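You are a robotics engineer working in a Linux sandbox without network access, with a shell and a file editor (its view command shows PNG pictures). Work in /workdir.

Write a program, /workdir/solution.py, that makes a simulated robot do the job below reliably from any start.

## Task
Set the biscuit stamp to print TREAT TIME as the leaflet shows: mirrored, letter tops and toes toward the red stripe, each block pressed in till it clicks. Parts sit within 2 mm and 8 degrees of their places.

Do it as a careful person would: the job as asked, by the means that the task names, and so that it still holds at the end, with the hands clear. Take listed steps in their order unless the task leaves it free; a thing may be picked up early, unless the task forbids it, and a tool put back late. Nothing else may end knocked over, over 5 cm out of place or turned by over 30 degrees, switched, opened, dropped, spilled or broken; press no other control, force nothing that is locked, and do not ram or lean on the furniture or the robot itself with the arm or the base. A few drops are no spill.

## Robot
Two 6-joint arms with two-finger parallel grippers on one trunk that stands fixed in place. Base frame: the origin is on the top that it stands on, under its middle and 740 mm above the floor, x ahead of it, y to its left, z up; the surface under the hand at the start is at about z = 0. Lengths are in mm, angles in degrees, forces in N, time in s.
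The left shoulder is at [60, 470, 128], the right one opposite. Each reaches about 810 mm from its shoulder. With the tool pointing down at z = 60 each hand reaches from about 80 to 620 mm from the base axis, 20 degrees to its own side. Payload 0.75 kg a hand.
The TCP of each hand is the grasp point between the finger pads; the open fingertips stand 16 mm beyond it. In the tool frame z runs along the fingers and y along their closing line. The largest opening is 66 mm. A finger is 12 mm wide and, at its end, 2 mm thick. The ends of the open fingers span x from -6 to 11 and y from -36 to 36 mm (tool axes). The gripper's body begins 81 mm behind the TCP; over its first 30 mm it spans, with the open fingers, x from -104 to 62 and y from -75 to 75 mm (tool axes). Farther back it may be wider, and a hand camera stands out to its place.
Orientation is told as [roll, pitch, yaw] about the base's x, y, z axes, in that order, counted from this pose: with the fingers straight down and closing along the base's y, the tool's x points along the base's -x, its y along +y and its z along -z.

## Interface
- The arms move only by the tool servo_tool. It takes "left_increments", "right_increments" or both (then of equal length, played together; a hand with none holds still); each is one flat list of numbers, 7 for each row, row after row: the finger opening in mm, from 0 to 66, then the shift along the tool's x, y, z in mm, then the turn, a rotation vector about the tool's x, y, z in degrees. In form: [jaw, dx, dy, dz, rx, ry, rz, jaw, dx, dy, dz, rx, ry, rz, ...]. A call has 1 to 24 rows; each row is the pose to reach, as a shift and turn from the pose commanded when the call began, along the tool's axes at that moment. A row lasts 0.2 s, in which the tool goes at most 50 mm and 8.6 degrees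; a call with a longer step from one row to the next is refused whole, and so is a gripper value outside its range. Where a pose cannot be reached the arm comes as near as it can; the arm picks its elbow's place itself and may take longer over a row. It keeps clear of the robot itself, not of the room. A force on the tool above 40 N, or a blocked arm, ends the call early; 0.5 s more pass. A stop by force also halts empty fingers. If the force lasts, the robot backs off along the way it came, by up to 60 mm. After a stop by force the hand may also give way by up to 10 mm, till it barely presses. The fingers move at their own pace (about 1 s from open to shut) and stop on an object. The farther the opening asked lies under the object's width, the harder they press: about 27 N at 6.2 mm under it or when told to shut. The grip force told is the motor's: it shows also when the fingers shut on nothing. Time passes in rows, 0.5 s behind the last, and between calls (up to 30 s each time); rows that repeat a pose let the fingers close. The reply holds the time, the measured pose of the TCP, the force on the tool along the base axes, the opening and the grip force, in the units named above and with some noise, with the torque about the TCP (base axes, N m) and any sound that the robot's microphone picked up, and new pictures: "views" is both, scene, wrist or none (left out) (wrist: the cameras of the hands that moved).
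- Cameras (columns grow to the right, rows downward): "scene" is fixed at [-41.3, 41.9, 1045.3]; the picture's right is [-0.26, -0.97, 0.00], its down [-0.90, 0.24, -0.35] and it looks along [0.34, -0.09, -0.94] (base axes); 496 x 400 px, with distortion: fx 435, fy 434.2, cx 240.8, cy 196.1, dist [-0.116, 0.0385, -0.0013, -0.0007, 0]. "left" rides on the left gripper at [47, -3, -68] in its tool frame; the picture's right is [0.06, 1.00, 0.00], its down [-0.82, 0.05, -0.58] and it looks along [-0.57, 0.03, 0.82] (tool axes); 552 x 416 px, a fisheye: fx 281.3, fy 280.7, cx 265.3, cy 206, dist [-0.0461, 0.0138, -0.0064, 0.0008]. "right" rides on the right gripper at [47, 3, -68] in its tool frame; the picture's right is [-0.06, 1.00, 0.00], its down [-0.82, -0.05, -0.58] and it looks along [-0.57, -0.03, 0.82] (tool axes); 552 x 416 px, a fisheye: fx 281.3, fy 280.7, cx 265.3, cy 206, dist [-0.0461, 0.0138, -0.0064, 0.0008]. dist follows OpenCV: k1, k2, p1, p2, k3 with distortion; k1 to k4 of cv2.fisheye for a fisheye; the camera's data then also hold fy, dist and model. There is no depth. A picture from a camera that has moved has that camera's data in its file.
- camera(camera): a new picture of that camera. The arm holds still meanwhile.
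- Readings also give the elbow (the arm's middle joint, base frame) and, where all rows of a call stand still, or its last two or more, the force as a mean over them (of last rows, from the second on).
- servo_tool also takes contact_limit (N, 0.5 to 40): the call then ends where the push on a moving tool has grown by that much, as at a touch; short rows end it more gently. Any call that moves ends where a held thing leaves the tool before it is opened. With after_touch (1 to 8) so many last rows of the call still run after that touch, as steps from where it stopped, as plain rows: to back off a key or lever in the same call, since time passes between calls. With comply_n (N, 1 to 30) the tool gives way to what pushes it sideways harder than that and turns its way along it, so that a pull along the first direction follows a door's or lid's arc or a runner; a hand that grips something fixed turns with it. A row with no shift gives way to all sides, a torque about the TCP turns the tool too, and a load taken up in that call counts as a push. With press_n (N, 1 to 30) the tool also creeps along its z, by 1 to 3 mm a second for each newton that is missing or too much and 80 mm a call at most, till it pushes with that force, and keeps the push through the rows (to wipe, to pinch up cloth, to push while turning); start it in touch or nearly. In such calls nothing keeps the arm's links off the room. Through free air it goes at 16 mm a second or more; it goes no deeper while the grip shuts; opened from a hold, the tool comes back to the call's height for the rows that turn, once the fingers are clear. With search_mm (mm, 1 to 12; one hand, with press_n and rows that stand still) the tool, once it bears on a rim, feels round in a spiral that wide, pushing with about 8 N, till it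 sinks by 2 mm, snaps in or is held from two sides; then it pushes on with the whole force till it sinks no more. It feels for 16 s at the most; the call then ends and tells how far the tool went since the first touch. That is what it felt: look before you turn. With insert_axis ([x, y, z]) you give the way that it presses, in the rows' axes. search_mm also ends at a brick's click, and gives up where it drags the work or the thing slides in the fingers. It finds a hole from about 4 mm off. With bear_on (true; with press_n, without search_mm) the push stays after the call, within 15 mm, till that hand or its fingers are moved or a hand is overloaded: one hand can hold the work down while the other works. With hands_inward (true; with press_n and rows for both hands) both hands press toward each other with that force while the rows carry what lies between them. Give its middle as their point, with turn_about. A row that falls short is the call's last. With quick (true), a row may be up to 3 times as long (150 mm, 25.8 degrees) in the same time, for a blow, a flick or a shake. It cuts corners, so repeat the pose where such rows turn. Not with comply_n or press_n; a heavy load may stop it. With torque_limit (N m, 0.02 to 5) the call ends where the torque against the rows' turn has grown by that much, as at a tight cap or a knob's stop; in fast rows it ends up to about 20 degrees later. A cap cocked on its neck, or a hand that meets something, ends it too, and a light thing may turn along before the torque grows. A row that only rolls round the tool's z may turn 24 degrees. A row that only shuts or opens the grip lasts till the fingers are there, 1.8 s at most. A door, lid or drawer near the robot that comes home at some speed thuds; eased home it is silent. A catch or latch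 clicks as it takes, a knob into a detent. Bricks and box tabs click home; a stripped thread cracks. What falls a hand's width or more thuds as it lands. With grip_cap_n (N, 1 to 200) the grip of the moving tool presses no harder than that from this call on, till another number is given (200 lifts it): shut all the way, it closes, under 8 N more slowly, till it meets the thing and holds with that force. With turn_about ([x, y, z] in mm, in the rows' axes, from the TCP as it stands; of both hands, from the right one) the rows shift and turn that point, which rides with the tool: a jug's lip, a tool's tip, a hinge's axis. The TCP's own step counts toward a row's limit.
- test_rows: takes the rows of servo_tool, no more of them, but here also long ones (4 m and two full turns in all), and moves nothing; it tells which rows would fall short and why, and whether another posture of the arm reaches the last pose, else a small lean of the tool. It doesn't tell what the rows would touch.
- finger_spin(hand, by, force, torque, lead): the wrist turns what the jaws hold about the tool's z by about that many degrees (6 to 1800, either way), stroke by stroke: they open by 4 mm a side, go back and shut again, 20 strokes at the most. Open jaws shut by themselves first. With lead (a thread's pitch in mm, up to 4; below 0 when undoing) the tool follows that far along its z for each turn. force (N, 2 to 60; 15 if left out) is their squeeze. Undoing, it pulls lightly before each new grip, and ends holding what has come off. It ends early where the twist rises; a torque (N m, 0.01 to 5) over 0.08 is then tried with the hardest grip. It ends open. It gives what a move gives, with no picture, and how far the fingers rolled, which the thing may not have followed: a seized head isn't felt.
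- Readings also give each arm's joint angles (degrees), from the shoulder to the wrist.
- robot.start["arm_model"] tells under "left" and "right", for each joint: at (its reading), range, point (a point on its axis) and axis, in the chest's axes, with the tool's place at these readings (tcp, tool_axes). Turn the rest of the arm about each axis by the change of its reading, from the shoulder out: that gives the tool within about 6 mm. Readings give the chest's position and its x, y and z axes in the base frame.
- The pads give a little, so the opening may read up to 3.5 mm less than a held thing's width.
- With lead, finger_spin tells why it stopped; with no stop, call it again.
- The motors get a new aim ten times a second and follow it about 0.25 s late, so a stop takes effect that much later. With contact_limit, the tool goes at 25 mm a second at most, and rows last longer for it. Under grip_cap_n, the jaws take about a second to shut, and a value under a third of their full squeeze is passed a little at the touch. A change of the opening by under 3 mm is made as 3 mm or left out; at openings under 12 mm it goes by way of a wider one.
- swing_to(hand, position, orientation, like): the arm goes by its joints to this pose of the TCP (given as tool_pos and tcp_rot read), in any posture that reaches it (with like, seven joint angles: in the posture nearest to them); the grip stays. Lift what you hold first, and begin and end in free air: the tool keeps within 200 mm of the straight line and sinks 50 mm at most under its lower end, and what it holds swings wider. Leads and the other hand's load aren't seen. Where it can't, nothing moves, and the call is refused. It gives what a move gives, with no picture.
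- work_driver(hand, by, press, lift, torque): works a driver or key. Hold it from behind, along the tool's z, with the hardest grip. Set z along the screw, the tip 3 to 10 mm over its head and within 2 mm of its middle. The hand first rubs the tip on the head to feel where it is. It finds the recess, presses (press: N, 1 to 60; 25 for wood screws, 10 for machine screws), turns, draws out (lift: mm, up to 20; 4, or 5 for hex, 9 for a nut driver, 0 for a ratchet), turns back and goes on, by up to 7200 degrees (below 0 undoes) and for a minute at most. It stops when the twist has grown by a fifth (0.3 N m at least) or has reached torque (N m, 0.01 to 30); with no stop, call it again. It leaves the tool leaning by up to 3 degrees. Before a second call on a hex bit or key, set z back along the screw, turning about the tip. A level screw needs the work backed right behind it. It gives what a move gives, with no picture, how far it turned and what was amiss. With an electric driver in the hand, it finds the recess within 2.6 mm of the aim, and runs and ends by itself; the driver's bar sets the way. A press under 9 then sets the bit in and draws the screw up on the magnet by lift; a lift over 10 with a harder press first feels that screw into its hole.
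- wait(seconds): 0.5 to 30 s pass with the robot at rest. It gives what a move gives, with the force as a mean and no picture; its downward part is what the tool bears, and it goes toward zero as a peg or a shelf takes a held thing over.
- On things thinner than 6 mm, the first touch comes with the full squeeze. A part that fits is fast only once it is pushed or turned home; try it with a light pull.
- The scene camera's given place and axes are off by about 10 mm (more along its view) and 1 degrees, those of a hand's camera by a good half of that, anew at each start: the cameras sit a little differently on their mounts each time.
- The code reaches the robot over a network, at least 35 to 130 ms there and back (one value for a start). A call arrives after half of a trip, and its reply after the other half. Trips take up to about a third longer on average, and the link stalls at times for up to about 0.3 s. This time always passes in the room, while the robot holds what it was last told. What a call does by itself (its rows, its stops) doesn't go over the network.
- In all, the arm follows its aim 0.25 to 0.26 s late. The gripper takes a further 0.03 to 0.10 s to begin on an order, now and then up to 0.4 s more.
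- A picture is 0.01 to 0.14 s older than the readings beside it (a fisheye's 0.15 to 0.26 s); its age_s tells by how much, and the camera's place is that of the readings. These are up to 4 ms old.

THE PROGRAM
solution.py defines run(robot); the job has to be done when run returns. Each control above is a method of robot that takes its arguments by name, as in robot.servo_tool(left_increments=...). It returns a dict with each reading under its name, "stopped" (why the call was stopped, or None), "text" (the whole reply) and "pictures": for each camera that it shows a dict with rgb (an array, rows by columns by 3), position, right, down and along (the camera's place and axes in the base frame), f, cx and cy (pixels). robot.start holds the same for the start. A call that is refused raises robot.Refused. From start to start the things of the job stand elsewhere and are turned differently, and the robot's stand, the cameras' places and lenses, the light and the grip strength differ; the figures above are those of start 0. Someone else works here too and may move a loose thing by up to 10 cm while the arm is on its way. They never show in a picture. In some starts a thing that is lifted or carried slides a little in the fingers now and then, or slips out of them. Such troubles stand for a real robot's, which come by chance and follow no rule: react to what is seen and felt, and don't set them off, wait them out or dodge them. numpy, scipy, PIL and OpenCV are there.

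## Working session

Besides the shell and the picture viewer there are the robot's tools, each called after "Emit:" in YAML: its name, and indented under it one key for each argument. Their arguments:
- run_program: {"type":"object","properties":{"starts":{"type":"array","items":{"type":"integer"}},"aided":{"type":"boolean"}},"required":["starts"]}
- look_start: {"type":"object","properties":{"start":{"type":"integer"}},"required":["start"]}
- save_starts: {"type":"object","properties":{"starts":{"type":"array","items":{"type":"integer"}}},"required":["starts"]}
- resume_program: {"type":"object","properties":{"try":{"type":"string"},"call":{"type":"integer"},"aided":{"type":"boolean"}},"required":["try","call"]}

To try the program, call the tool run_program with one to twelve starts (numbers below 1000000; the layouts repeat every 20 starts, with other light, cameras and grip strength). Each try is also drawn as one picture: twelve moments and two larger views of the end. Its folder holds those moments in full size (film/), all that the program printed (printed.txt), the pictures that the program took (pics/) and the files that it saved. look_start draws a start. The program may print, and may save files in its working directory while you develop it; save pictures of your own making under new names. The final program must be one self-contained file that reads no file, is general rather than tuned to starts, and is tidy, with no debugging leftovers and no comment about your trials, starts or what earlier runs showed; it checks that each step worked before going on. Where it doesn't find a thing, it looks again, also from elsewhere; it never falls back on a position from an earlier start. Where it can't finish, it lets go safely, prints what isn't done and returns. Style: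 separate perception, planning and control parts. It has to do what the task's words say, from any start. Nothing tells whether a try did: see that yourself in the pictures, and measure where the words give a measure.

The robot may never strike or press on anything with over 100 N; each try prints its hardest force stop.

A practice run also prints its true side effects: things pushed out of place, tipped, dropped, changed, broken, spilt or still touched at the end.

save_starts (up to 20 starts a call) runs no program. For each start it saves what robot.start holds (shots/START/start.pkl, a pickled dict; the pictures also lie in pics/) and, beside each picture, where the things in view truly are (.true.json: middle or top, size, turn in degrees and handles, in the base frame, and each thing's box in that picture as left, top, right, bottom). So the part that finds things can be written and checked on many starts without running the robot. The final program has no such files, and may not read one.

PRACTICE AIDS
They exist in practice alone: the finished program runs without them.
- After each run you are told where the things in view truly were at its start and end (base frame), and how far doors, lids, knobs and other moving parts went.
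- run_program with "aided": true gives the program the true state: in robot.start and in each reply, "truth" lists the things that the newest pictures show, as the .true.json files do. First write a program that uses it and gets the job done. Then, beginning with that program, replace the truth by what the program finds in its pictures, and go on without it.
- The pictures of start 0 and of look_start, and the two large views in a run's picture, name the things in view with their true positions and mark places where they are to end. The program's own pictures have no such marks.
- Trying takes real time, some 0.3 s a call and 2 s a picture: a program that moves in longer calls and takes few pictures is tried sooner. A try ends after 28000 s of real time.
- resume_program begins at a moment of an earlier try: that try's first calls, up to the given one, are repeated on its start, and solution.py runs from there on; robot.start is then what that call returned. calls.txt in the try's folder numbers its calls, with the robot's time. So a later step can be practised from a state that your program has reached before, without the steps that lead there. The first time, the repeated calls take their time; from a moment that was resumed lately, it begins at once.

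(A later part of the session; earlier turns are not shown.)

```bash
cd /workdir && cat src/d_bar.py
```

```text
# ---- the bar ----------------------------------------------------------------

def bar_edges():
    lines = []
    (w, h), (half_x, half_y) = np.array(POCKET) / 2, BAR_HALF
    for index in range(len(ROW)):
        x = pocket_x(index)
        for side in (-1, 1):
            lines.append(([x + side * w, -h + 1.5, 0], [x + side * w, h - 1.5, 0], -side * X))
            lines.append(([x - w + 1.5, side * h, 0], [x + w - 1.5, side * h, 0], -side * Y))
    lines.append(([-half_x + 2, -half_y, 0], [half_x - 2, -half_y, 0], -Y))
    lines.append(([-half_x + 2, STRIPE_FROM, 0], [half_x - 2, STRIPE_FROM, 0], Y))
    for side in (-1, 1):
        for _ in range(2):
            lines.append(([side * half_x, -half_y + 1, 0], [side * half_x, STRIPE_FROM - 1, 0], side * X))
    return Edges(lines, 3.0)


BAR_EDGES, BAR_STEP = bar_edges(), 0.035


def blue_falls(gradient, colour):
    """The grey frame is bluer than the wood, the stripe and the board around it."""
    return -gradient[..., 2] / (colour[..., 2].max(1, keepdims=True) + 25)


def redness(rgb):
    return (rgb[..., 0] - 1.6 * rgb[..., 1] + 0.6 * rgb[..., 2]) / (rgb.sum(-1) / 3 + 20)


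def bar_pattern(xs, ys):
    """How blue and how red the bar's top is, seen straight from above."""
    x, y = np.meshgrid(xs, ys)
    top = (np.abs(x) < BAR_HALF[0]) & (np.abs(y) < BAR_HALF[1])
    pockets = (np.abs(x % PITCH - PITCH / 2) < POCKET[0] / 2) & (np.abs(y) < POCKET[1] / 2) & (np.abs(x) < 6 * PITCH)
    stripe = top & (y > STRIPE_FROM)
    return np.stack([top & ~pockets & ~stripe, stripe], -1).astype(np.float32)


def bar_places(picture, guess, span, yaws, count):
    """Likely poses of the bar (camera frame) on the level of `guess`, within `span` of it."""
    cell = 1.5
    half = np.array([84, 18])
    pattern = cv2.GaussianBlur(bar_pattern(*(np.arange(-n, n + 1) * cell for n in half)), (0, 0), 1.2)
    pattern -= pattern.mean((0, 1))
    room = np.ceil(np.array(span) / cell).astype(int)
    places = []
    for yaw in yaws:
        plane = guess @ pose(rotation=turn(yaw * Z))
        flat, shown = picture.flatten(plane, *(np.arange(-n, n + 1) * cell for n in half + room))
        blue = flat[..., 2] / (cv2.blur(flat[..., 2], (31, 31)) + 10)
        cues = np.stack([np.clip(blue - 1, -0.6, 0.8), np.clip(redness(flat) - 0.25, 0, 0.6) * 2], -1)
        match = cv2.matchTemplate((cues * shown[..., None]).astype(np.float32), pattern, cv2.TM_CCORR)
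        peaks = np.argwhere((match == cv2.dilate(match, np.ones((5, 5), np.uint8))) & (match > 0.7 * match.max()))
        places += [(match[r, c], plane @ pose([(c - room[0]) * cell, (r - room[1]) * cell, 0])) for r, c in peaks]
    places.sort(key=lambda place: -place[0])
    return [frame for _, frame in places[:count]]


def fit_bar(picture, guess, filled=(), held=None, rough=0, free=False):
    """Pose of the bar in the camera's frame, from a guess; set blocks hide parts of it, but their glyphs mark it.

    The guess may be off by `rough`; its height and tilt are trusted unless the fit is `free`.
    """
    hidden, spread = picture.hidden.copy(), (6, 6, 6, 2, 2, 2) if free else (3, 3, 0.4, 0.2, 0.2, 1)
    if held is not None:
        cover_block(picture, hidden, held, 4)

    def refine(start, reaches, spread):
        mask, marks, shifts, missing = hidden.copy(), [], [], 0
        for index in filled:
            for score, _, shift in match_glyphs(picture, start @ seat(index), [ROW[index]], 4, hidden):
                missing += score < GOOD_MATCH
                if score >= GOOD_MATCH:
                    point = carry(seat(index), GLYPH[0][2] * Z)
                    marks.append((point, picture.project(carry(start, point + shift))))
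                    shifts.append(shift)
        if marks:
            start = start @ pose(np.median(shifts, 0))
        for index, box in itertools.product(filled, (HEAD, GLYPH)):
            picture.cover(mask, carry(start @ seat(index), box_corners(*box)), 2)

        def visible(frame):
            points = carry(frame, BAR_EDGES.points)
            steep = np.abs(unit(points) @ frame[:3, 2]) > 0.3
            # From beyond an end, the frame's pale side shows and would pass for its top.
            ahead = BAR_EDGES.points[:, 0] / BAR_HALF[0]
            side_shows = (np.abs(ahead) > 0.999) & (ahead * inverse(frame)[0, 3] > BAR_HALF[0])
            return steep & ~side_shows & picture.shows(picture.project(points), mask)

        scale = picture.focal[0] / np.linalg.norm(carry(start, BAR_EDGES.points), axis=1).min()
        reaches = [max(1.5, scale * mm) for mm in reaches]
        fit = fit_edges(picture, BAR_EDGES, start, visible, blue_falls, BAR_STEP, reaches, start, spread, marks)
        fit.rating = fit.count * (2 - 1 / max(fit.support, 0.01)) + 12 * (len(marks) - missing)
        fit.marks = len(marks),missing
        return fit

    if rough:
        fits = [refine(start, (5, 5, 4, 3, 2, 1.5, 1, 0.5), (20, 20, 20, 4, 4, 4) if free else spread)
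                for start in bar_places(picture, guess, (rough, rough), np.arange(-9, 10, 3), 5)]
        if not fits:
            return Fit(guess)
        guess = max(fits, key=lambda fit: fit.count).frame
        along = np.linspace(-PITCH, PITCH, 7 if filled else 3)
        fits = [refine(guess @ pose(shift * X), (2, 1.2, 0.7), spread) for shift in along]
        guess = max(fits, key=lambda fit: fit.rating).frame
    return refine(refine(guess, (3, 2, 1.2, 0.7), spread).frame, (0.7, 0.5), spread)


def search_bar(picture):
    """The best fit of the bar, wherever it lies before the robot and however it is turned; its pose in the base frame."""
    middle = inverse(picture.frame) @ level_pose(260, 0, 0)
    fits = [fit_bar(picture, place @ half, rough=10, free=True)
            for place in bar_places(picture, middle, (200, 200), np.arange(-180, 180, 4), 3) for half in (pose(), HALF_TURN)]
    best = max(fits, key=lambda fit: fit.rating, default=Fit(middle))
    bar = picture.frame @ best.frame
    best.frame = level_pose(*picture.on_level(picture.pixels(bar[:3, 3]), BAR_TOP)[0, :2], heading(bar[:3, 0]))
    return best


def find_stray(picture, bar, filled):
    """The place (bar frame) where something hides pockets or glyphs that the camera looks down on, or None."""
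    mask, covered = picture.hidden.copy(), []
    for index in filled:
        cover_block(picture, mask, bar @ seat(index), 2)
        if any(score < GOOD_MATCH for score, *_ in match_glyphs(picture, bar @ seat(index), [ROW[index]], 2.5)):
            covered += [pocket_x(index) * X] * 10
    pixels, normals = BAR_EDGES.in_picture(picture, bar)
    lost = picture.shows(pixels, mask) & (find_steps(picture, pixels, normals, 1.0, blue_falls)[1] < BAR_STEP)
    points = np.vstack([BAR_EDGES.points[lost], *covered])
    points = points[np.abs(unit(carry(bar, points)) @ bar[:3, 2]) > 0.9]
    crowd = max((points[np.abs(points[:, 0] - x) < 13] for x in points[:, 0]), key=len, default=[])
    return crowd.mean(0) if len(crowd) >= 8 else None
```

```bash
cd /workdir && cat src/l_job.py
```

```text
# =============================================================================
# The job
# =============================================================================

# Views of the bar for the calibration, for the right arm: offset from its middle, yaw and lean.
CALIBRATION_VIEWS = (((0, -40, 170), 0, 0), ((0, -40, 120), 45, 0), ((0, -40, 100), 90, 0), ((0, -100, 90), 90, 0),
                     ((-20, -90, 150), -30, 0), ((-20, -60, 140), -80, 0), ((-60, -100, 110), 0, -20), ((20, -60, 130), 0, 30))
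OVERVIEWS = ((200, 20), (300, 120), (170, 170))
MAX_STEPS, MAX_SEARCHES, MAX_PINCHES, MAX_ATTEMPTS, MAX_PLACINGS, MAX_DIPS = 300, 10, 8, 12, 8, 9
PUSHES = (14, 22, 30, 38, 46)                 # N
IN_POCKET, ON_RIM, ON_HEADS = 3.3, 5.0, 12.3  # what a block's height over its seat tells


class Job:
    def __init__(self, robot):
        self.robot = robot
        self.arms = [Arm(robot, hand) for hand in ("left", "right")]
        self.world = World([arm.kinematics.shoulder for arm in self.arms])
        self.unparked = list(self.arms)
        self.grasp = self.held = None
        self.clicked, self.unpressed = set(), set()
        self.searches, self.pinches, self.expected = 0, 0, len(ROW)
        self.bar_checked, self.click_force = False, PUSHES[1]

    # ---- getting about ----

    def travel(self, arm, posture, jaw):
        """Take an arm to a posture along a clear way, if need be through its rest; its jaws stay shut on a block."""
        hold, jaw = (self.grasp.hold, 0) if self.grasp and self.grasp.arm is arm else (None, jaw)
        for _ in range(3):
            paths = (route(self.world, arm.kinematics, arm.true_joints, goal, max(jaw, arm.opening), hold)
                     for goal in (posture, arm.rest))
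            path = next((path for path in paths if path is not None), None)
            if path is None:
                raise Trouble(f"there is no clear way for the {arm.hand} arm")
            if not arm.follow(path, jaw):
                raise Trouble(f"the {arm.hand} arm was stopped on its way")
            if np.abs(arm.true_joints - posture).max() < 2.5:
                return
        raise Trouble(f"the {arm.hand} arm didn't arrive")

    def park(self, arm):
        if arm in self.unparked:
            self.travel(arm, arm.rest, OPEN)
            self.unparked.remove(arm)

    def go(self, arm, posture, jaw=OPEN):
        """Travel, once the other arm is out of the way."""
        for other in self.arms:
            if other is not arm:
                self.park(other)
        self.unparked = [arm]
        self.travel(arm, posture, jaw)

    # ---- looking ----

    def scene_picture(self):
        for arm in self.arms:
            self.park(arm)
        return Picture(self.robot.camera(camera="scene")["pictures"]["scene"])

    def find_bar(self):
        """Find the bar from afar, then calibrate both arms on close views of it."""
        for picture in itertools.chain([Picture(self.robot.start["pictures"]["scene"])], self.overviews()):
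            fit = search_bar(picture)
            trace("search", fit.frame[:2, 3], heading(fit.frame[:3, 0]), fit.support, fit.rating)
            if fit.rating > 150:
                self.world.bar = self.world.board = fit.frame
                if all(self.calibrate_arm(arm) for arm in self.arms):
                    return
        raise Trouble("the stamp bar wasn't found")

    def overviews(self):
        """New pictures of the table: the scene camera's, then the hands' from high up."""
        yield self.scene_picture()
        for (x, y), arm in itertools.product(OVERVIEWS, self.arms):
            self.go(arm, arm.kinematics.posture(tool_pose((x, y * arm.side, 230), 0)))
            yield arm.look()

    def find_bar_again(self):
        """Look at the whole bar from above: where it was, else where the scene camera has it."""
        world = self.world
        for place in itertools.chain([world.bar], (fit.frame for fit in map(search_bar, self.overviews()) if fit.rating > 100)):
            for arm, posture in itertools.islice(viewpoints(world, self.arms, place[:3, 3], 80), 1):
                self.go(arm, posture)
                picture = arm.look()
                fit = fit_bar(picture, inverse(picture.frame) @ place, world.filled, self.load_in(picture, arm), 60)
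                trace("bar", picture, fit, world.bar)
                if fit.rating > 80:
                    bar = picture.frame @ fit.frame
                    world.bar = level_pose(*bar[:2, 3], heading(bar[:3, 0]))
                    return
        raise Trouble("the stamp bar wasn't found again")

    def views_of_bar(self):
        """A picture of each half of the bar from above, with the bar's pose in it."""
        world = self.world
        for x in (-55, 55):
            for arm, posture in itertools.islice(viewpoints(world, self.arms, carry(world.bar, x * X), 40), 1):
                self.go(arm, posture)
                picture = arm.look()
                bar = self.look_at_bar(arm, picture)
                if bar is None:
                    self.find_bar_again()
                else:
                    yield picture, inverse(picture.frame) @ bar

    def load_in(self, picture, arm):
        """The pose, in the camera's frame, of the block that this arm holds, if any."""
        return inverse(picture.frame) @ picture.tool @ self.grasp.hold if self.grasp and self.grasp.arm is arm else None

    def calibrate_arm(self, arm):
        world, calibration, pictures = self.world, arm.calibration, []
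        calibration.views = []
        for offset, yaw, lean in CALIBRATION_VIEWS:
            position = world.bar[:3, 3] * [1, 1, 0] + np.array(offset) * [1, -arm.side, 1]
            posture = arm.kinematics.posture(tool_pose(position, -arm.side * yaw, lean))
            if arm.kinematics.room(posture) < 3 or world.clearance(arm.kinematics, posture, OPEN)[0] < 12:
                continue
            self.go(arm, posture)
            if not pictures:
                calibration.seen_mount = find_mounts([arm.look()], arm.opening, arm.told_mount)[0]
            picture = arm.look()
            pictures.append(picture)
            fit = fit_bar(picture, inverse(picture.frame) @ world.bar, rough=25 if calibration.views else 70, free=True)
            trace("calview", arm.hand, untwist(inverse(world.bar) @ picture.frame @ fit.frame), fit.support, fit.count)
            if fit.support > 0.76:
                calibration.add(picture.joints, fit)
                world.bar = world.board = calibrate([other.calibration for other in self.arms], world.bar)
        if len(calibration.views) < 4:
            return False
        calibration.seen_mount = min(find_mounts(pictures, arm.opening, arm.told_mount),
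                                     key=lambda mount: calibration.misfit(mount, world.bar))
        trace("misfit", calibration.misfit(calibration.seen_mount, world.bar))
        world.bar = world.board = calibrate([other.calibration for other in self.arms], world.bar)
        trace("cal", arm.hand, calibration.values, world.bar[:3, 3], heading(world.bar[:3, 0]))
        return True

    def survey(self):
        """Look over the board and the table round it for blocks; each time from other places."""
        world, spread = self.world, np.random.default_rng(self.searches)
        for arm in sorted(self.arms, key=lambda arm: arm not in self.unparked):
            for x, y in ((-60, 90), (100, 90), (100, 270), (-60, 270)):
                place = world.board[:3, 3] + [x, y * arm.side, -20] + min(self.searches, 3) * spread.uniform(-30, 30, 3) * [1, 1, 0]
                for _, posture in itertools.islice(viewpoints(world, [arm], place, 140), 1):
                    self.go(arm, posture)
                    note_spots(world, arm.look(), 450)
        if self.searches:
            note_spots(world, self.scene_picture(), 1400)
        self.searches += 1

    def inspect(self, block):
        """Take a close look at a place where there may be a block; each time from another side."""
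        world = self.world
        for arm, posture in viewpoints(world, self.arms, block.position):
            tool = arm.kinematics.forward(posture)
            if all(angle_between(tool, earlier) > 50 for earlier in block.views):
                block.views.append(tool)
                self.go(arm, posture)
                picture = arm.look()
                note_blocks(world, picture, 220)
                if block.sure or block.sighted is picture and len(block.views) < 4:
                    return
                break
        if block in world.blocks:
            world.blocks.remove(block)
            if len(block.views) > 2 and world.inside_board(block.position) > -15 and world.counted < len(ROW):
                self.pinch(block.position * [1, 1, 0] + BOARD_TOP * Z)

    def look_at_load(self):
        """Measure how the block sits in the fingers, unless its glyph shows that it hasn't moved; returns the picture."""
        grasp, block = self.grasp, self.held
        picture = grasp.arm.look()
        if grasp.arm.opening < 10:
            raise Trouble("a block slipped out of the fingers")

        def mark():
            return find_mark(picture, self.load_in(picture, grasp.arm), block.glyph, 2.5, picture.beyond_lens)

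        now = mark()
        trace("mark", now, grasp.mark)
        if grasp.dipped or now is None or grasp.mark is None or np.linalg.norm(now - grasp.mark) > 1.0:
            fit = fit_held(picture, grasp.hold, block.glyph)
            trace("held", picture, fit, grasp.hold)
            if fit.support > (0.55 if rest_of(picture.tool @ fit.frame) == "upright" else 0.78):
                grasp.hold = fit.frame
        block.frame = picture.tool @ grasp.hold
        note_glyph(picture, block, picture.beyond_lens)
        grasp.hold = inverse(picture.tool) @ block.frame
        grasp.mark = mark()
        return picture

    def look_at_bar(self, arm, picture):
        """The bar's pose as a close picture has it; None if it doesn't show where it was."""
        world = self.world
        fit = fit_bar(picture, inverse(picture.frame) @ world.bar, world.filled, self.load_in(picture, arm))
        trace("bar", picture, fit, world.bar)
        bar = picture.frame @ fit.frame
        change = untwist(inverse(world.bar) @ bar) * [1, 1, 0, 0, 0, 1]
        if fit.rating < 25 or np.linalg.norm(change[:2]) > 5 or abs(change[5]) > 2:
            return None
        world.bar = world.bar @ twist(0.4 * change)
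        return bar

    # ---- handling ----

    def pick(self, block, grasp):
        """Look at the block from just above, and take it if the plan still holds."""
        world, arm = self.world, grasp.arm
        planned = grasp.tool(block.frame)
        block.attempts += 1
        block.tried.append(grasp.hold)
        self.go(arm, arm.kinematics.posture(shifted(planned, HOVER * Z)), grasp.opening)
        picture = arm.look()
        confirm_block(picture, block)
        note_blocks(world, picture, 170)
        grasp = block.sure and block in world.blocks and renew_grasp(world, block, grasp, planned)
        if not grasp:
            return
        target = grasp.tool(block.frame)
        if arm.line(shifted(target, 18 * Z), 8):
            arm.settle(shifted(target, 18 * Z), (grasp.opening - grasp.width) / 4.5, 3)
        if not arm.line(target, 8):
            raise Trouble("the fingers met something on their way down")
        arm.settle(target, 1.2, 3)
        trace("at", arm, target)
        if distance(arm.tool, target) > 4:
            block.doubt()
            raise Trouble("the fingers didn't get round the block")
        arm.grip(0)
        trace("at", arm, target)
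        if abs(arm.opening - grasp.width + 1.2) > 2.8:
            block.doubt()
            arm.grip(grasp.opening)
            raise Trouble("the fingers didn't close on the block")
        grasp.hold = shifted(grasp.hold, ((inverse(arm.tool) @ block.frame)[:3, 3] - grasp.hold[:3, 3]) * [1, 0, 1])
        world.blocks.remove(block)
        self.grasp, self.held = grasp, block
        if not arm.lift():
            raise Trouble("the block couldn't be lifted")

    def pinch(self, position):
        """Take a block that lies in no known way, on the bar or askew, so that it can be laid down anew."""
        self.pinches += 1
        plan = self.pinches <= MAX_PINCHES and plan_pinch(self.world, self.arms, position)
        if not plan:
            raise Trouble("a block lies where it can't be taken")
        arm, target = plan
        trace("PINCH", arm.hand, position, target[:3, 3])
        self.go(arm, arm.kinematics.posture(shifted(target, HOVER * Z)), PINCH)
        arm.settle(shifted(target, HOVER * Z), 1.5, 3)
        if not arm.line(target, 6):
            raise Trouble("the fingers met something on their way down")
        arm.settle(target, 1.2, 3)
        arm.grip(0)
        trace("at", arm, target)
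        if arm.opening < 10:
            arm.grip(PINCH)
            raise Trouble("the fingers didn't close on the block")
        self.grasp, self.held = Grasp(arm, pose(FINGER_END), arm.opening, 0), Block(arm.tool)
        self.grasp.tries = MAX_PLACINGS
        if not arm.lift():
            raise Trouble("the block couldn't be lifted")

    def put_away(self):
        """Put the held block into its pocket if it can go there, else set it down."""
        grasp, block = self.grasp, self.held
        grasp.tries += 1
        if grasp.tries > MAX_PLACINGS:
            if grasp.tries <= MAX_PLACINGS + 2:
                self.carry_off()
            self.lay_down()
            return
        self.look_at_load()
        pocket = block.glyph and grasp.tries <= 3 and not grasp.dipped and plan_pocket(self.world, grasp, block.glyph)
        if pocket:
            self.insert(*pocket)
        else:
            self.set_down()

    def set_down(self):
        world, grasp, block, arm = self.world, self.grasp, self.held, self.grasp.arm
        plan = plan_set_down(world, self.arms, grasp, block, arm.tool)
        if plan is None:
            raise Trouble("there is no place to set a block down")
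        trace("setdown", plan)
        hold = grasp.hold
        self.go(arm, arm.kinematics.posture(shifted(plan.tool, HOVER * Z)))
        picture = self.look_at_load()
        cover_block(picture, picture.hidden, inverse(picture.frame) @ block.frame, 6)
        note_blocks(world, picture, 170)
        target = shifted(plan.tool, (lowest_point(plan.tool @ hold) - lowest_point(plan.tool @ grasp.hold)) * Z)
        if tilt(target @ grasp.hold) > tilt(target @ hold) + 4 or not has_room(world, grasp, target, None)[0] \
                or any(distance(other.frame, plan.frame) < 35 for other in world.blocks):
            return
        if not (arm.line(shifted(target, 10 * Z), 8) and arm.line(target, 5, touching=True)) \
                or arm.tool[2, 3] > target[2, 3] + 4.5 or distance(arm.tool, target) > 12:
            world.blocks.append(Block(plan.frame))
            raise Trouble("the block met something on its way down")
        trace("at", arm, target)
        resting = levelled(arm.tool @ grasp.hold)
        block.frame = pose(np.r_[resting[:2, 3], plan.frame[2, 3]], resting[:3, :3])
        world.blocks.append(block)
        self.let_go()

    def carry_off(self):
        """Bring the held block over a free place, if there is one."""
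        arm, tool = self.grasp.arm, plan_lay_down(self.world, self.grasp)
        if tool is not None:
            self.go(arm, arm.kinematics.posture(tool))

    def lay_down(self):
        """Lower the held block straight down till it bears on something, and let go."""
        arm = self.grasp.arm
        for _ in range(60):
            goal = shifted(arm.tool, -5 * Z)
            if (goal @ self.grasp.hold)[2, 3] < 0 or not arm.line(goal, 5, touching=True) or arm.tool[2, 3] > goal[2, 3] + 3:
                break
        trace("laid", arm.tool[:3, 3], arm.force)
        self.world.blocks.append(Block(pose((arm.tool @ self.grasp.hold)[:3, 3])))
        self.let_go()

    def let_go(self):
        arm, opening = self.grasp.arm, self.grasp.opening
        self.grasp = self.held = None
        arm.grip(opening)
        if not arm.lift():
            raise Trouble("the hand couldn't be drawn back")

    def insert(self, index, place):
        """Bring the held block over its pocket, look, lower it in and press it home."""
        world, grasp, block, arm = self.world, self.grasp, self.held, self.grasp.arm
        self.go(arm, arm.kinematics.posture(shifted(grasp.tool(world.bar @ place), ABOVE_SEAT * Z)))
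        hold = grasp.hold
        bar = self.look_at_bar(arm, self.look_at_load())
        if bar is None and not self.bar_checked:
            self.find_bar_again()
            self.bar_checked = True
            return
        bar, self.bar_checked = world.bar if bar is None else bar, False
        if block.glyph != ROW[index] or block.readings < 2 or angle_between(hold, grasp.hold) > 10 \
                or not plan_pocket(world, grasp, block.glyph):
            return
        target = grasp.tool(pose((bar @ place)[:3, 3], turn(heading(bar[:3, 0]) * Z) @ place[:3, :3]))
        grasp.dipped = True     # a touch may turn the block in the fingers
        height = self.lower_into_pocket(arm, target, [side * bar[:3, 0] for side in (-1, 1) if index + side in world.filled])
        if self.press_in(arm, PUSHES[-1] if height < IN_POCKET else self.click_force):
            self.clicked.add(index)
        elif height < IN_POCKET and self.holds_in_pocket(place):
            self.unpressed.add(index)
        else:
            raise Trouble("the block didn't click into its pocket")
        world.filled.add(index)
        self.let_go()
        self.check_seat(arm, index)

    @staticmethod
    def lower_into_pocket(arm, target, neighbours):
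        """Pass the neighbours' heads, then the pocket's rim; returns the block's height over its seat.

        A block that stops on either is lifted and aimed anew.
        """
        search, arm.clicked = PocketSearch(target), False
        arm.settle(shifted(target, 27 * Z), 1.0, 3)
        past_heads = not neighbours
        for _ in range(MAX_DIPS):
            if past_heads:
                arm.dip(shifted(search.best(), 7 * Z), 3, 8)
            else:
                arm.dip(shifted(search.best(), 15 * Z - 0.8 * sum(neighbours)), 3.5, 5.5)
            trace("dip", arm, target)
            height = arm.tool[2, 3] - target[2, 3]
            if height < ON_RIM or arm.clicked and not arm.popped:
                return height
            if arm.popped or height > 20:
                break
            if past_heads or height > ON_HEADS:
                search.missed(arm.tool, (1.2, 9.0) if height > ON_HEADS else (0.8, 0.8))
            past_heads = height <= ON_HEADS
        raise Trouble("the block didn't go into its pocket")

    def press_in(self, arm, most):
        """Push harder and harder until it clicks; returns whether it did."""
        for force in PUSHES:
            if arm.clicked or arm.popped or force > most:
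                break
            free = arm.push(force)
            trace("pushed", force, arm.force, arm.tool[:3, 3], arm.clicked)
            if arm.clicked:
                self.click_force = max(self.click_force, force)
            if not free:
                break
        arm.relax()
        return arm.clicked

    def holds_in_pocket(self, place):
        """Whether the picture has the held block upright and deep in its pocket."""
        grasp = self.grasp
        bar = self.look_at_bar(grasp.arm, self.look_at_load())
        off = untwist(inverse((self.world.bar if bar is None else bar) @ place) @ self.held.frame)
        return grasp.mark is not None and np.linalg.norm(off[:2]) < 2.5 and off[2] < 4.5 and np.linalg.norm(off[3:]) < 6

    def check_seat(self, arm, index):
        """See from above that the right block stands in a pocket; returns the bar's pose, unless it is empty."""
        world, picture = self.world, arm.look()
        bar = self.look_at_bar(arm, picture)
        bar = world.bar if bar is None else bar
        found = read_glyph(picture, inverse(picture.frame) @ bar @ seat(index), play=2.0)
        trace("seat", picture, bar @ seat(index), index, found, index not in self.unpressed)
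        if found is None and index in self.unpressed:
            world.filled.remove(index)
            self.unpressed.remove(index)
            self.clicked.discard(index)
            raise Trouble("a block isn't in its pocket")
        if found not in (None, (ROW[index], False)):
            self.clicked.discard(index)
        return bar

    def press_home(self, index):
        """Press with the shut fingers on a block that may not be fast."""
        arm, tool = plan_press(self.world, self.arms, index)
        self.go(arm, arm.kinematics.posture(shifted(self.world.bar @ tool, 15 * Z)), 40)
        top = self.check_seat(arm, index) @ tool
        arm.grip(0)
        arm.line(shifted(top, 5 * Z), 5)
        arm.settle(shifted(top, 5 * Z), 0.8, 3)
        arm.clicked = False
        arm.line(top, 5, touching=True)
        if self.press_in(arm, self.click_force + 8 if index in self.clicked else PUSHES[-1]):
            self.clicked.add(index)
        self.unpressed.remove(index)
        arm.lift()

    def recover(self):
        """After trouble: get the hand up, and note a block that it has lost."""
        for arm in self.unparked:
            if arm.tool[2, 3] < 150 and arm.kinematics.room(arm.kinematics.posture(shifted(arm.tool, HOVER * Z))) > 0:
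                arm.lift()
        if self.grasp:
            arm = self.grasp.arm
            lost = Block(pose(np.r_[(arm.tool @ self.grasp.hold)[:2, 3], 22]))
            arm.grip(0)
            if arm.opening < 10:
                self.world.blocks.append(lost)
                self.grasp = self.held = None

    # ---- the whole ----

    def search(self):
        """Look for missing blocks: on the bar, where one may have fallen, then all round."""
        world = self.world
        for picture, bar in self.views_of_bar() if self.searches and self.pinches < MAX_PINCHES else []:
            stray = find_stray(picture, bar, world.filled)
            trace("stray", stray)
            if stray is not None:
                self.pinch(carry(picture.frame @ bar, stray))
                return
        self.expected = 0
        self.survey()

    def proofread(self):
        """Read the whole row once more."""
        for (picture, bar), index in itertools.product(self.views_of_bar(), range(len(ROW))):
            found = read_glyph(picture, bar @ seat(index), play=2.0)
            trace("proof", index, found)
            if found not in (None, (ROW[index], False)):
                self.clicked.discard(index)

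    def step(self):
        """Do the next thing; returns False when there is nothing left to do or to try."""
        world = self.world
        if any(arm.popped for arm in self.arms):
            self.unpressed |= world.filled
            for arm in self.arms:
                arm.popped = False
        doubtful = [block for block in world.blocks if not block.sure]
        if self.held:
            self.put_away()
        elif self.unpressed:
            self.press_home(min(self.unpressed))
        elif len(world.filled) == len(ROW):
            self.proofread()
            return False
        elif doubtful:
            here = self.unparked[0].tool if self.unparked else world.bar
            self.inspect(min(doubtful, key=lambda block: distance(block.frame, here)))
        elif world.counted >= self.expected and (
                plan := plan_grasp(world, self.arms, [block for block in world.blocks if block.attempts < MAX_ATTEMPTS])):
            trace("plan", *plan)
            self.expected = min(world.counted, len(ROW))
            self.pick(*plan)
        elif self.searches < MAX_SEARCHES:
            self.search()
        elif self.expected:
            self.expected = 0
        else:
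            return False
        return True

    def work(self):
        for _ in range(MAX_STEPS):
            trace("state", self)
            try:
                if not self.step():
                    return
            except Trouble as trouble:
                trace("TROUBLE", trouble)
                print(f"Trying again: {trouble}.")
                self.recover()

    def finish(self):
        """Let go of what is still held, get both hands clear and tell what isn't done."""
        for action in [self.carry_off, self.lay_down] * bool(self.held) + [lambda arm=arm: self.park(arm) for arm in self.arms]:
            try:
                action()
            except (Trouble, self.robot.Refused) as trouble:
                print(f"While clearing up: {trouble}.")
        done = self.clicked - self.unpressed
        left = [f"{index + 1} ({glyph})" for index, glyph in enumerate(ROW) if index not in done]
        print("Not done: the right block hasn't clicked into pocket " + ", ".join(left) + "." if left else "The stamp is set.")


def run(robot):
    job = Job(robot)
    trace("start", robot.start)
    try:
        job.find_bar()
        job.work()
    except (Trouble, robot.Refused) as trouble:
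        print(f"Giving up: {trouble}.")
    job.finish()
```

```bash
cd /workdir && cat src/j_plan.py src/k_arm.py
```

```text
# ---- taking and setting down --------------------------------------------------
#
# The hand can't lean far enough to put a lying block straight into the bar.  So it takes the block
# with a lean one way, sets it down upright with a lean the other way, and takes it again from above.
# A block that is out of reach for that is first carried to a better place.

HOLD = np.array([3.5, 0.0, 13.0])     # the middle of a gripped block in the tool frame
HOVER, ABOVE_SEAT = 28.0, 30.0        # heights from which the hand looks and goes straight down
PINCH = 56.0                          # the opening for a block of unknown pose
LEANS = (0, -20, 20, -40, 32, -48)
TIPS_NEEDED = {"upright": 0, "flat": 1, "on edge": 1, "inverted": 2}


# From roomy to cramped: how much wider than the block the jaws open, how much higher they grip, the clearance needed.
FITS = ((16, 0, 4.0), (8, 3, 2.0), (7, 5, -1.5))


class Grasp:
    """An arm's hold on a block: that one's pose in the tool frame and its width between the pads."""

    def __init__(self, arm, hold, width, cramped):
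        self.arm, self.hold, self.width = arm, hold, width
        self.opening, self.margin = width + FITS[cramped][0], FITS[cramped][2]
        self.cramped, self.direct, self.tries, self.mark, self.dipped = cramped, False, 0, None, False

    def tool(self, frame):
        return frame @ inverse(self.hold)


def grasps(arms, frame, cramped=0):
    """The ways to take a resting block."""
    for axis, sign, lean in itertools.product(np.flatnonzero(np.abs(frame[2, :3]) < 0.5), (1, -1), LEANS):
        middle = frame[:3, 3] + frame[:3, axis] * (BLOCK[0] + BLOCK[1])[axis] / 2 + FITS[cramped][1] * Z
        tool = tool_pose(middle, heading(sign * frame[:3, axis]) - 90, lean) @ pose(-HOLD)
        for arm in arms:
            yield Grasp(arm, inverse(tool) @ frame, (BLOCK[1] - BLOCK[0])[axis], cramped)


def grounded(frame):
    """A resting block's pose, put right down on the nearest level."""
    height = frame[2, 3] - RESTS[rest_of(frame)][1]
    return shifted(frame, min((level - height for level in (0.0, BOARD_TOP, BAR_TOP)), key=abs) * Z)


def lowest_point(frame):
    """The height of a block's lowest corner."""
    return min(carry(frame, box_corners(*box))[:, 2].min() for box in (HEAD, FOOT, GLYPH))


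def tilt(frame):
    return angle_between(frame, levelled(frame))


def releases(hold):
    """Poses of the tool, at yaw 0, in which a block held so touches down at the origin and comes to rest."""
    for up in np.vstack([hold[:3, :3].T, -hold[:3, :3].T]):
        needed = np.degrees(np.arctan2(up[0], -up[2]))
        for lean in {np.clip(needed, -40, 32), np.clip(needed, -48, 40)}:
            if abs(up[1]) < 0.3 and abs(lean - needed) < 16:
                tool = tool_pose((0, 0, 0), 0, lean)
                yield shifted(tool, -np.r_[(tool @ hold)[:2, 3], lowest_point(tool @ hold)])


def effort(arm, tools, since):
    """A cost for poses of the tool: far from a posture or the shoulder and near the limits is dear, out of reach endless."""
    postures = arm.kinematics.posture(tools)
    room = np.minimum(arm.kinematics.room(postures), arm.kinematics.room(arm.kinematics.posture(shifted(tools, HOVER * Z))))
    stretch = np.maximum(0, np.linalg.norm(tools[..., :3, 3] - arm.kinematics.shoulder, axis=-1) - 580)
    return np.where(room > 4, 0.2 * np.abs(postures - since).max(-1) + 3 * np.maximum(0, 20 - room) + 0.5 * stretch, np.inf)


def has_room(world, grasp, tools, block):
    """Whether the open hand fits at these poses, which lie just over the ground, and on its way down to them."""
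    kinematics = grasp.arm.kinematics
    return np.all([world.clearance(kinematics, kinematics.posture(shifted(tools, up * Z)), grasp.opening, block)
                   > grasp.margin for up in (3, HOVER)], 0)


def plan_pocket(world, grasp, glyph):
    """The pocket's number and the block's pose there (bar frame) for a block held so, or None."""
    arm, (x, _, z), options = grasp.arm, grasp.hold[:3, 3] - HOLD, []
    if abs(grasp.hold[1, 1]) < 0.9 or grasp.hold[2, 2] > -0.992 or abs(x) > 3.5 or not -3 < z < 5:
        return None
    for index in set(range(len(ROW))) - world.filled:
        if glyph in (ROW[index], None):
            for place in (seat(index), seat(index) @ HALF_TURN)[:1 + (glyph in SYMMETRIC or glyph is None)]:
                neighbours = len(world.filled & {index - 1, index + 1})
                options.append((effort(arm, grasp.tool(world.bar @ place), arm.true_joints) + 10 * neighbours ** 2, index, place))
    cost, *best = min(options, key=lambda option: option[0], default=[np.inf])
    return best if cost < np.inf else None


class PocketSearch:
    """Where to aim a block: each time that it stops on an edge, the pocket is less likely to lie there."""

    OFFSETS = np.stack(np.meshgrid(*[np.arange(-3.6, 3.7, 0.15)] * 2, [0]), -1)[:, :, 0]

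    def __init__(self, target):
        self.target = target
        squares = (self.OFFSETS ** 2).sum(-1)
        self.chance = np.exp(-squares / (2 * 0.5 ** 2)) + 0.04 * np.exp(-squares / (2 * 1.4 ** 2))

    def best(self):
        chance = cv2.GaussianBlur(self.chance, (0, 0), 4)
        return self.target @ pose(self.OFFSETS.reshape(-1, 3)[chance.argmax()])

    def missed(self, tool, play):
        """Note a stop with the tool at this pose; `play` is the room along and across the bar."""
        offset = (inverse(self.target) @ tool)[:2, 3]
        self.chance *= 1 - 0.8 * np.exp(-(((self.OFFSETS[..., :2] - offset) / play) ** 4).sum(-1))


def plan_press(world, arms, index):
    """An arm, and its tool's pose in the bar's frame, that has its shut fingers on the block in a pocket."""
    tools = [tool_pose(carry(seat(index), GLYPH[1][2] * Z), yaw) @ pose(-FINGER_END) for yaw in (0, 180)]
    return min(itertools.product(arms, tools), key=lambda pair: effort(pair[0], world.bar @ pair[1], pair[0].true_joints))


def plan_pinch(world, arms, position):
    """(arm, tool pose) to shut the fingers on a block of unknown pose, as low and as near to this place as there is room for."""
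    for aside, up in sorted(itertools.product((0, -3, 3, -6, 6), (4, 9, 14, 20)), key=lambda way: abs(way[0]) + way[1]):
        for yaws in ((0, 180), (90, 270)):
            tools = [tool_pose(position + up * Z, heading(world.bar[:3, 0]) + yaw) @ pose(aside * X - FINGER_END) for yaw in yaws]
            options = [(effort(arm, tool, arm.true_joints), arm, tool) for arm, tool in itertools.product(arms, tools)]
            for cost, arm, tool in sorted(options, key=lambda option: option[0]):
                posture = arm.kinematics.posture(tool)
                if cost < np.inf and all(world.clearance(arm.kinematics, posture, jaw)[0] > 2 for jaw in (14, 34, PINCH)):
                    return arm, tool
    return None


def plan_lay_down(world, grasp):
    """A pose of the tool, turned as it is, with its load a little over a free place; or None."""
    arm, rotation = grasp.arm, grasp.arm.tool[:3, :3]
    spots, gaps = world.free_spots()
    tools = pose(spots + 30 * Z - rotation @ grasp.hold[:3, 3], rotation)
    costs = effort(arm, tools, arm.true_joints) + np.maximum(0, 70 - gaps)
    return next((tools[i] for i in np.argsort(costs) if costs[i] < np.inf and has_room(world, grasp, tools[i], None)[0]), None)


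def advances(world, grasp, frame, glyph):
    """Whether a block taken so can go into the bar or be tipped."""
    tips = TIPS_NEEDED[rest_of(frame)]
    if not tips:
        return plan_pocket(world, grasp, glyph) is not None
    return any(TIPS_NEEDED[rest_of(tool @ grasp.hold)] < tips for tool in releases(grasp.hold))


class SetDown:
    def __init__(self, cost, tool, frame, onward):
        self.cost, self.tool, self.frame, self.onward = cost, tool, frame, onward


def plan_set_down(world, arms, grasp, block, tool_now):
    """Where to set a held block down so that it is tipped as far as can be and easy to take again, or None."""
    arm, options = grasp.arm, []
    spots, gaps = world.free_spots(block)
    spins = np.array([turn(yaw * Z) for yaw in range(0, 360, 20)])
    places = pose(spots[:, None], spins).reshape(-1, 4, 4)
    away = np.linalg.norm(spots - tool_now[:3, 3], axis=1) + np.linalg.norm(spots - world.bar[:3, 3], axis=1)
    base = np.repeat(np.maximum(0, 70 - gaps) + 0.1 * away, len(spins))
    for release in releases(grasp.hold):
        rest = rest_of(release @ grasp.hold)
        resting = pose(RESTS[rest][1] * Z, levelled(release @ grasp.hold)[:3, :3])
        costs = base + effort(arm, places @ release, arm.kinematics.posture(tool_now)) + 1000 * TIPS_NEEDED[rest] \
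            + 2 * tilt(release @ grasp.hold)
        chosen = np.flatnonzero(costs < np.inf)
        tools, frames, costs = places[chosen] @ release, places[chosen] @ resting, costs[chosen]
        onward = [other for other in grasps(arms, resting) if advances(world, other, resting, block.glyph)]
        efforts = np.array([effort(other.arm, other.tool(frames), other.arm.kinematics.posture(tools) if other.arm is arm
                                   else other.arm.true_joints) for other in onward]).reshape(len(onward), len(chosen))
        for part in np.array_split(np.argsort(costs + efforts.min(0, initial=400))[:600], 20):
            part = part[has_room(world, grasp, tools[part], block)] if len(part) else part
            extra = np.full(len(part), 400.0)
            for other, row in zip(onward, efforts[:, part]):
                reached = np.flatnonzero(row < extra)
                if len(reached):
                    reached = reached[has_room(world, other, other.tool(frames[part[reached]]), block)]
                    extra[reached] = row[reached]
            options += [SetDown(costs[i] + more, tools[i], frames[i], more < 400) for i, more in zip(part, extra)]
            if (extra < 400).any():
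                break
    return min(options, key=lambda option: option.cost, default=None)


def plan_grasp(world, arms, blocks):
    """The next block and the grasp on it: one that brings it nearer to the bar, else one that carries it to a better place."""
    options = []
    for block, cramped in itertools.product(blocks, range(len(FITS))):
        frame = grounded(block.frame)
        for grasp in grasps(arms, frame, cramped):
            tool = grasp.tool(frame)
            cost = effort(grasp.arm, tool, grasp.arm.true_joints)
            if cost < np.inf:
                grasp.direct = not cramped and advances(world, grasp, frame, block.glyph)
                cost += 600 * TIPS_NEEDED[rest_of(frame)] + 300 * (not grasp.direct) + 900 * cramped \
                    + 100 * (abs(grasp.hold[1, 2]) > 0.5) + 60 * (1 + tool[2, 2]) + 40 * (tool[2, 0] > 0.1) \
                    + 250 * sum(angle_between(grasp.hold, hold) < 6 for hold in block.tried) + 700 * max(0, block.attempts - 4)
                options.append((cost, block, grasp, tool))
    for _, block, grasp, tool in sorted(options, key=lambda option: option[0]):
        if has_room(world, grasp, tool, block)[0]:
            if grasp.direct and rest_of(block.frame) == "upright":
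                return block, grasp
            plan = plan_set_down(world, arms, grasp, block, tool)
            if plan and (plan.onward or TIPS_NEEDED[rest_of(plan.frame)] < TIPS_NEEDED[rest_of(block.frame)]):
                return block, grasp
    return None


def renew_grasp(world, block, old, planned):
    """The same grasp on a block that has been seen anew, or None if it no longer serves."""
    frame = grounded(block.frame)
    for grasp in grasps([old.arm], frame, old.cramped):
        tool = grasp.tool(frame)
        if distance(tool, planned) < 12 and angle_between(tool, planned) < 12 and abs(tool[2, 0] - planned[2, 0]) < 0.01:
            grasp.margin -= 1.5
            if old.arm.kinematics.room(old.arm.kinematics.posture(tool)) > 1 and has_room(world, grasp, tool, block)[0] \
                    and (not old.direct or advances(world, grasp, frame, block.glyph)):
                return grasp
    return None


# =============================================================================
# Control
# =============================================================================

class Trouble(Exception):
    """A step didn't work; the job looks again and goes on if it can."""


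OPEN = 66.0
FRICTION_LAG = np.array([0.15, 0.65, 0.33, 0.12, 0.17, 0.12])     # degrees that each joint trails its aim
STIFFNESS = np.array([0.75, 4.6, 4.0, 0.17, 0.65, 0.18])          # N m for each degree that it is held back
SHOULDER = 1
TOUCH, DIP_FORCE = 8.5, 11.0                                      # N upward: surely a touch; the most that a dip bears


def told_pose(reply, hand):
    roll, pitch, yaw = reply[hand + "_tcp_rot"]
    return pose(reply[hand + "_tool_pos"], turn(yaw * Z) @ turn(pitch * Y) @ turn(roll * X) @ FINGERS_DOWN)


class Arm:
    """One arm, moved in true base coordinates, with its joints' friction made up for."""

    def __init__(self, robot, hand):
        self.robot, self.hand = robot, hand
        self.side = 1 if hand == "left" else -1
        self.kinematics = Kinematics(robot.start, hand)
        first = Picture(robot.start["pictures"][hand])
        self.told_mount = inverse(told_pose(robot.start, hand)) @ first.told
        self.calibration = Calibration(self.kinematics, self.told_mount)
        self.jaw = min(OPEN, robot.start[hand + "_opening"])
        self.clicked = self.popped = False
        self._read(robot.start)
        self.aim = self.joints.copy()
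        self.rest = self.kinematics.posture(tool_pose(self.kinematics.shoulder * [1, 0.96, 0] + [170, 0, 250], -20 * self.side))

    # ---- readings ----

    def _read(self, reply):
        joints = np.array(reply[self.hand + "_joint angles"], float)[JOINTS]
        jacobian, gap = self.kinematics.linearise(joints, told_pose(reply, self.hand))
        weighted = jacobian.T / np.r_[[0.2] * 3, [0.06] * 3] ** 2
        self.joints = joints + np.linalg.solve(weighted @ jacobian + np.eye(6) / 0.035 ** 2, weighted @ gap)
        self.opening = reply[self.hand + "_opening"]
        self.force = np.array(reply[self.hand + "_force"], float)
        self.reply = reply
        heard = str(reply.get("heard"))
        self.clicked |= "snap" in heard or "click" in heard
        self.popped |= "pop" in heard

    @property
    def true_joints(self):
        return self.joints + self.calibration.offsets

    @property
    def tool(self):
        return self.kinematics.forward(self.true_joints)

    def look(self):
        """A picture from the hand's camera, placed by the calibration, with the fingers masked."""
        self._send([self.aim], rest=0, views="wrist")
        picture = Picture(self.reply["pictures"][self.hand])
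        picture.joints, picture.tool = self.joints, self.tool
        picture.frame = self.calibration.camera(self.joints)
        cover_fingers(picture, self.calibration.mount(), self.opening)
        return picture

    # ---- moves ----

    def _send(self, aims, rest=1, **options):
        """Go through these joint aims and stay at the last for some rows; returns whether nothing hindered it."""
        aims = np.vstack([sweep(self.kinematics, [self.aim, *aims], 48.0, 8.3)[1:]] + [aims[-1]] * rest)
        for part in np.array_split(aims, -(-len(aims) // 22)):
            base = inverse(self.kinematics.forward(self.aim))
            rows = [float(value) for tool in self.kinematics.forward(part) for value in (self.jaw, *untwist(base @ tool))]
            self._read(self.robot.servo_tool(**{self.hand + "_increments": rows}, **options))
            trace("call", self, part, options)
            if self.reply["stopped"] or "out of reach" in self.reply["text"]:
                self.aim = self.joints.copy()
                return False
            self.aim = part[-1]
        return True

    def follow(self, path, jaw=None, touching=False):
        """Go through true joint angles, one a row; returns whether the end was reached unhindered."""
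        if jaw is not None:
            self.jaw = jaw
        last, ways, aims = self.joints, np.zeros(6, int), []
        turned = self.joints.copy()
        for joints in np.array(path) - self.calibration.offsets:
            change = np.where(np.abs(joints - last) > 0.04, np.sign(joints - last), 0).astype(int)
            turned = np.where((change != 0) & (change != ways), last, turned)
            ways = np.where(change != 0, change, ways)
            last = np.where(change != 0, joints, last)
            aims.append(joints + ways * FRICTION_LAG)
        if not self._send(aims):
            return False
        if not touching and self.force[2] > TOUCH:
            self.relax()
            return False
        if not touching:
            ways = np.where(np.abs(self.joints - turned) > 0.1, np.sign(self.joints - turned), ways)
            drift = (self.aim - self.joints - ways * FRICTION_LAG) * (ways != 0)
            self.aim = self.aim - drift * (0.9 if len(path) > 3 else 0.55)
        return True

    def _posture(self, target):
        """The joint angles for a pose that is near."""
        goal = self.kinematics.posture(target)
        goal[5] = self.joints[5] + wrap(goal[5] - self.joints[5])
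        if self.kinematics.room(goal) < -3:
            raise Trouble(f"the {self.hand} arm can't reach there")
        return goal + np.linalg.solve(*self.kinematics.linearise(goal, target))

    def line(self, target, step=12.0, touching=False):
        """Go straight to a pose that is near."""
        return self.follow(sweep(self.kinematics, [self.true_joints, self._posture(target)], step)[1:], touching=touching)

    def lift(self, height=HOVER):
        """Go straight up; returns whether the hand got there."""
        goal = shifted(self.tool, height * Z)
        for _ in range(3):
            if self.line(goal) and self.tool[2, 3] > goal[2, 3] - 8:
                return True
        return False

    def settle(self, target, within, tries):
        """Close in on a pose that is near; returns whether nothing was in the way.

        A joint moves by jerks, so as few of them are used as will do.
        """
        weights = 1 / np.array([0.7 * within, 0.7 * within, 1.0, 0.8, 0.8, 0.8])
        for _ in range(tries):
            jacobian, gap = self.kinematics.linearise(self.true_joints, target)
            if np.linalg.norm(gap[:2]) < within and abs(gap[2]) < max(1.5, within) and np.abs(gap[3:]).max() < max(1.2, within):
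                break
            slope, miss = jacobian * weights[:, None], gap * weights
            steps = [np.linalg.lstsq(slope * used, miss, rcond=None)[0] * used for used in itertools.product((0, 1), repeat=6)]
            step = min(steps, key=lambda step: ((miss - slope @ step) ** 2).sum() + ((0.06 * slope[:, step != 0]) ** 2).sum())
            if not self.follow([self.true_joints + step]):
                return False
        return True

    def dip(self, through, above, below):
        """Go down through a pose by the shoulder alone: the other joints keep still, and so the way is true."""
        posture = self._posture(through)
        mm_per_degree = self.kinematics.linearise(posture, through)[0][2, SHOULDER]
        per_mm = np.eye(6)[SHOULDER] / mm_per_degree
        start = self.kinematics.forward(posture + above * per_mm)
        if self.line(start, 5) and self.settle(start, 0.5, 4):
            trace("at", self, start)
            below = min(below + 0.4 * FRICTION_LAG[SHOULDER] * abs(mm_per_degree),
                        max(5.5, DIP_FORCE * np.degrees(mm_per_degree ** 2) / 1000 / STIFFNESS[SHOULDER]))
            depth = self.tool[2, 3] - through[2, 3] + below
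            self.follow(self.true_joints - np.linspace(0, depth, 4)[1:, None] * per_mm, touching=True)

    def grip(self, jaw):
        """Open or shut the jaws with the arm at rest."""
        self.jaw = jaw
        self._send([self.joints], rest=2)

    def push(self, force):
        """Bear straight down on what the tool touches: the soft joints turn their aims' lead into that force."""
        jacobian, _ = self.kinematics.linearise(self.true_joints, self.tool)
        lead = -force * np.degrees(jacobian[2]) / 1000 / STIFFNESS
        aim = self.joints + lead + np.sign(lead) * (np.abs(lead) > 0.2) * FRICTION_LAG
        return self._send(np.linspace(self.aim, aim, 4)[1:])

    def relax(self):
        """Stop pushing."""
        self._send(np.linspace(self.aim, self.joints, 3)[1:])
```

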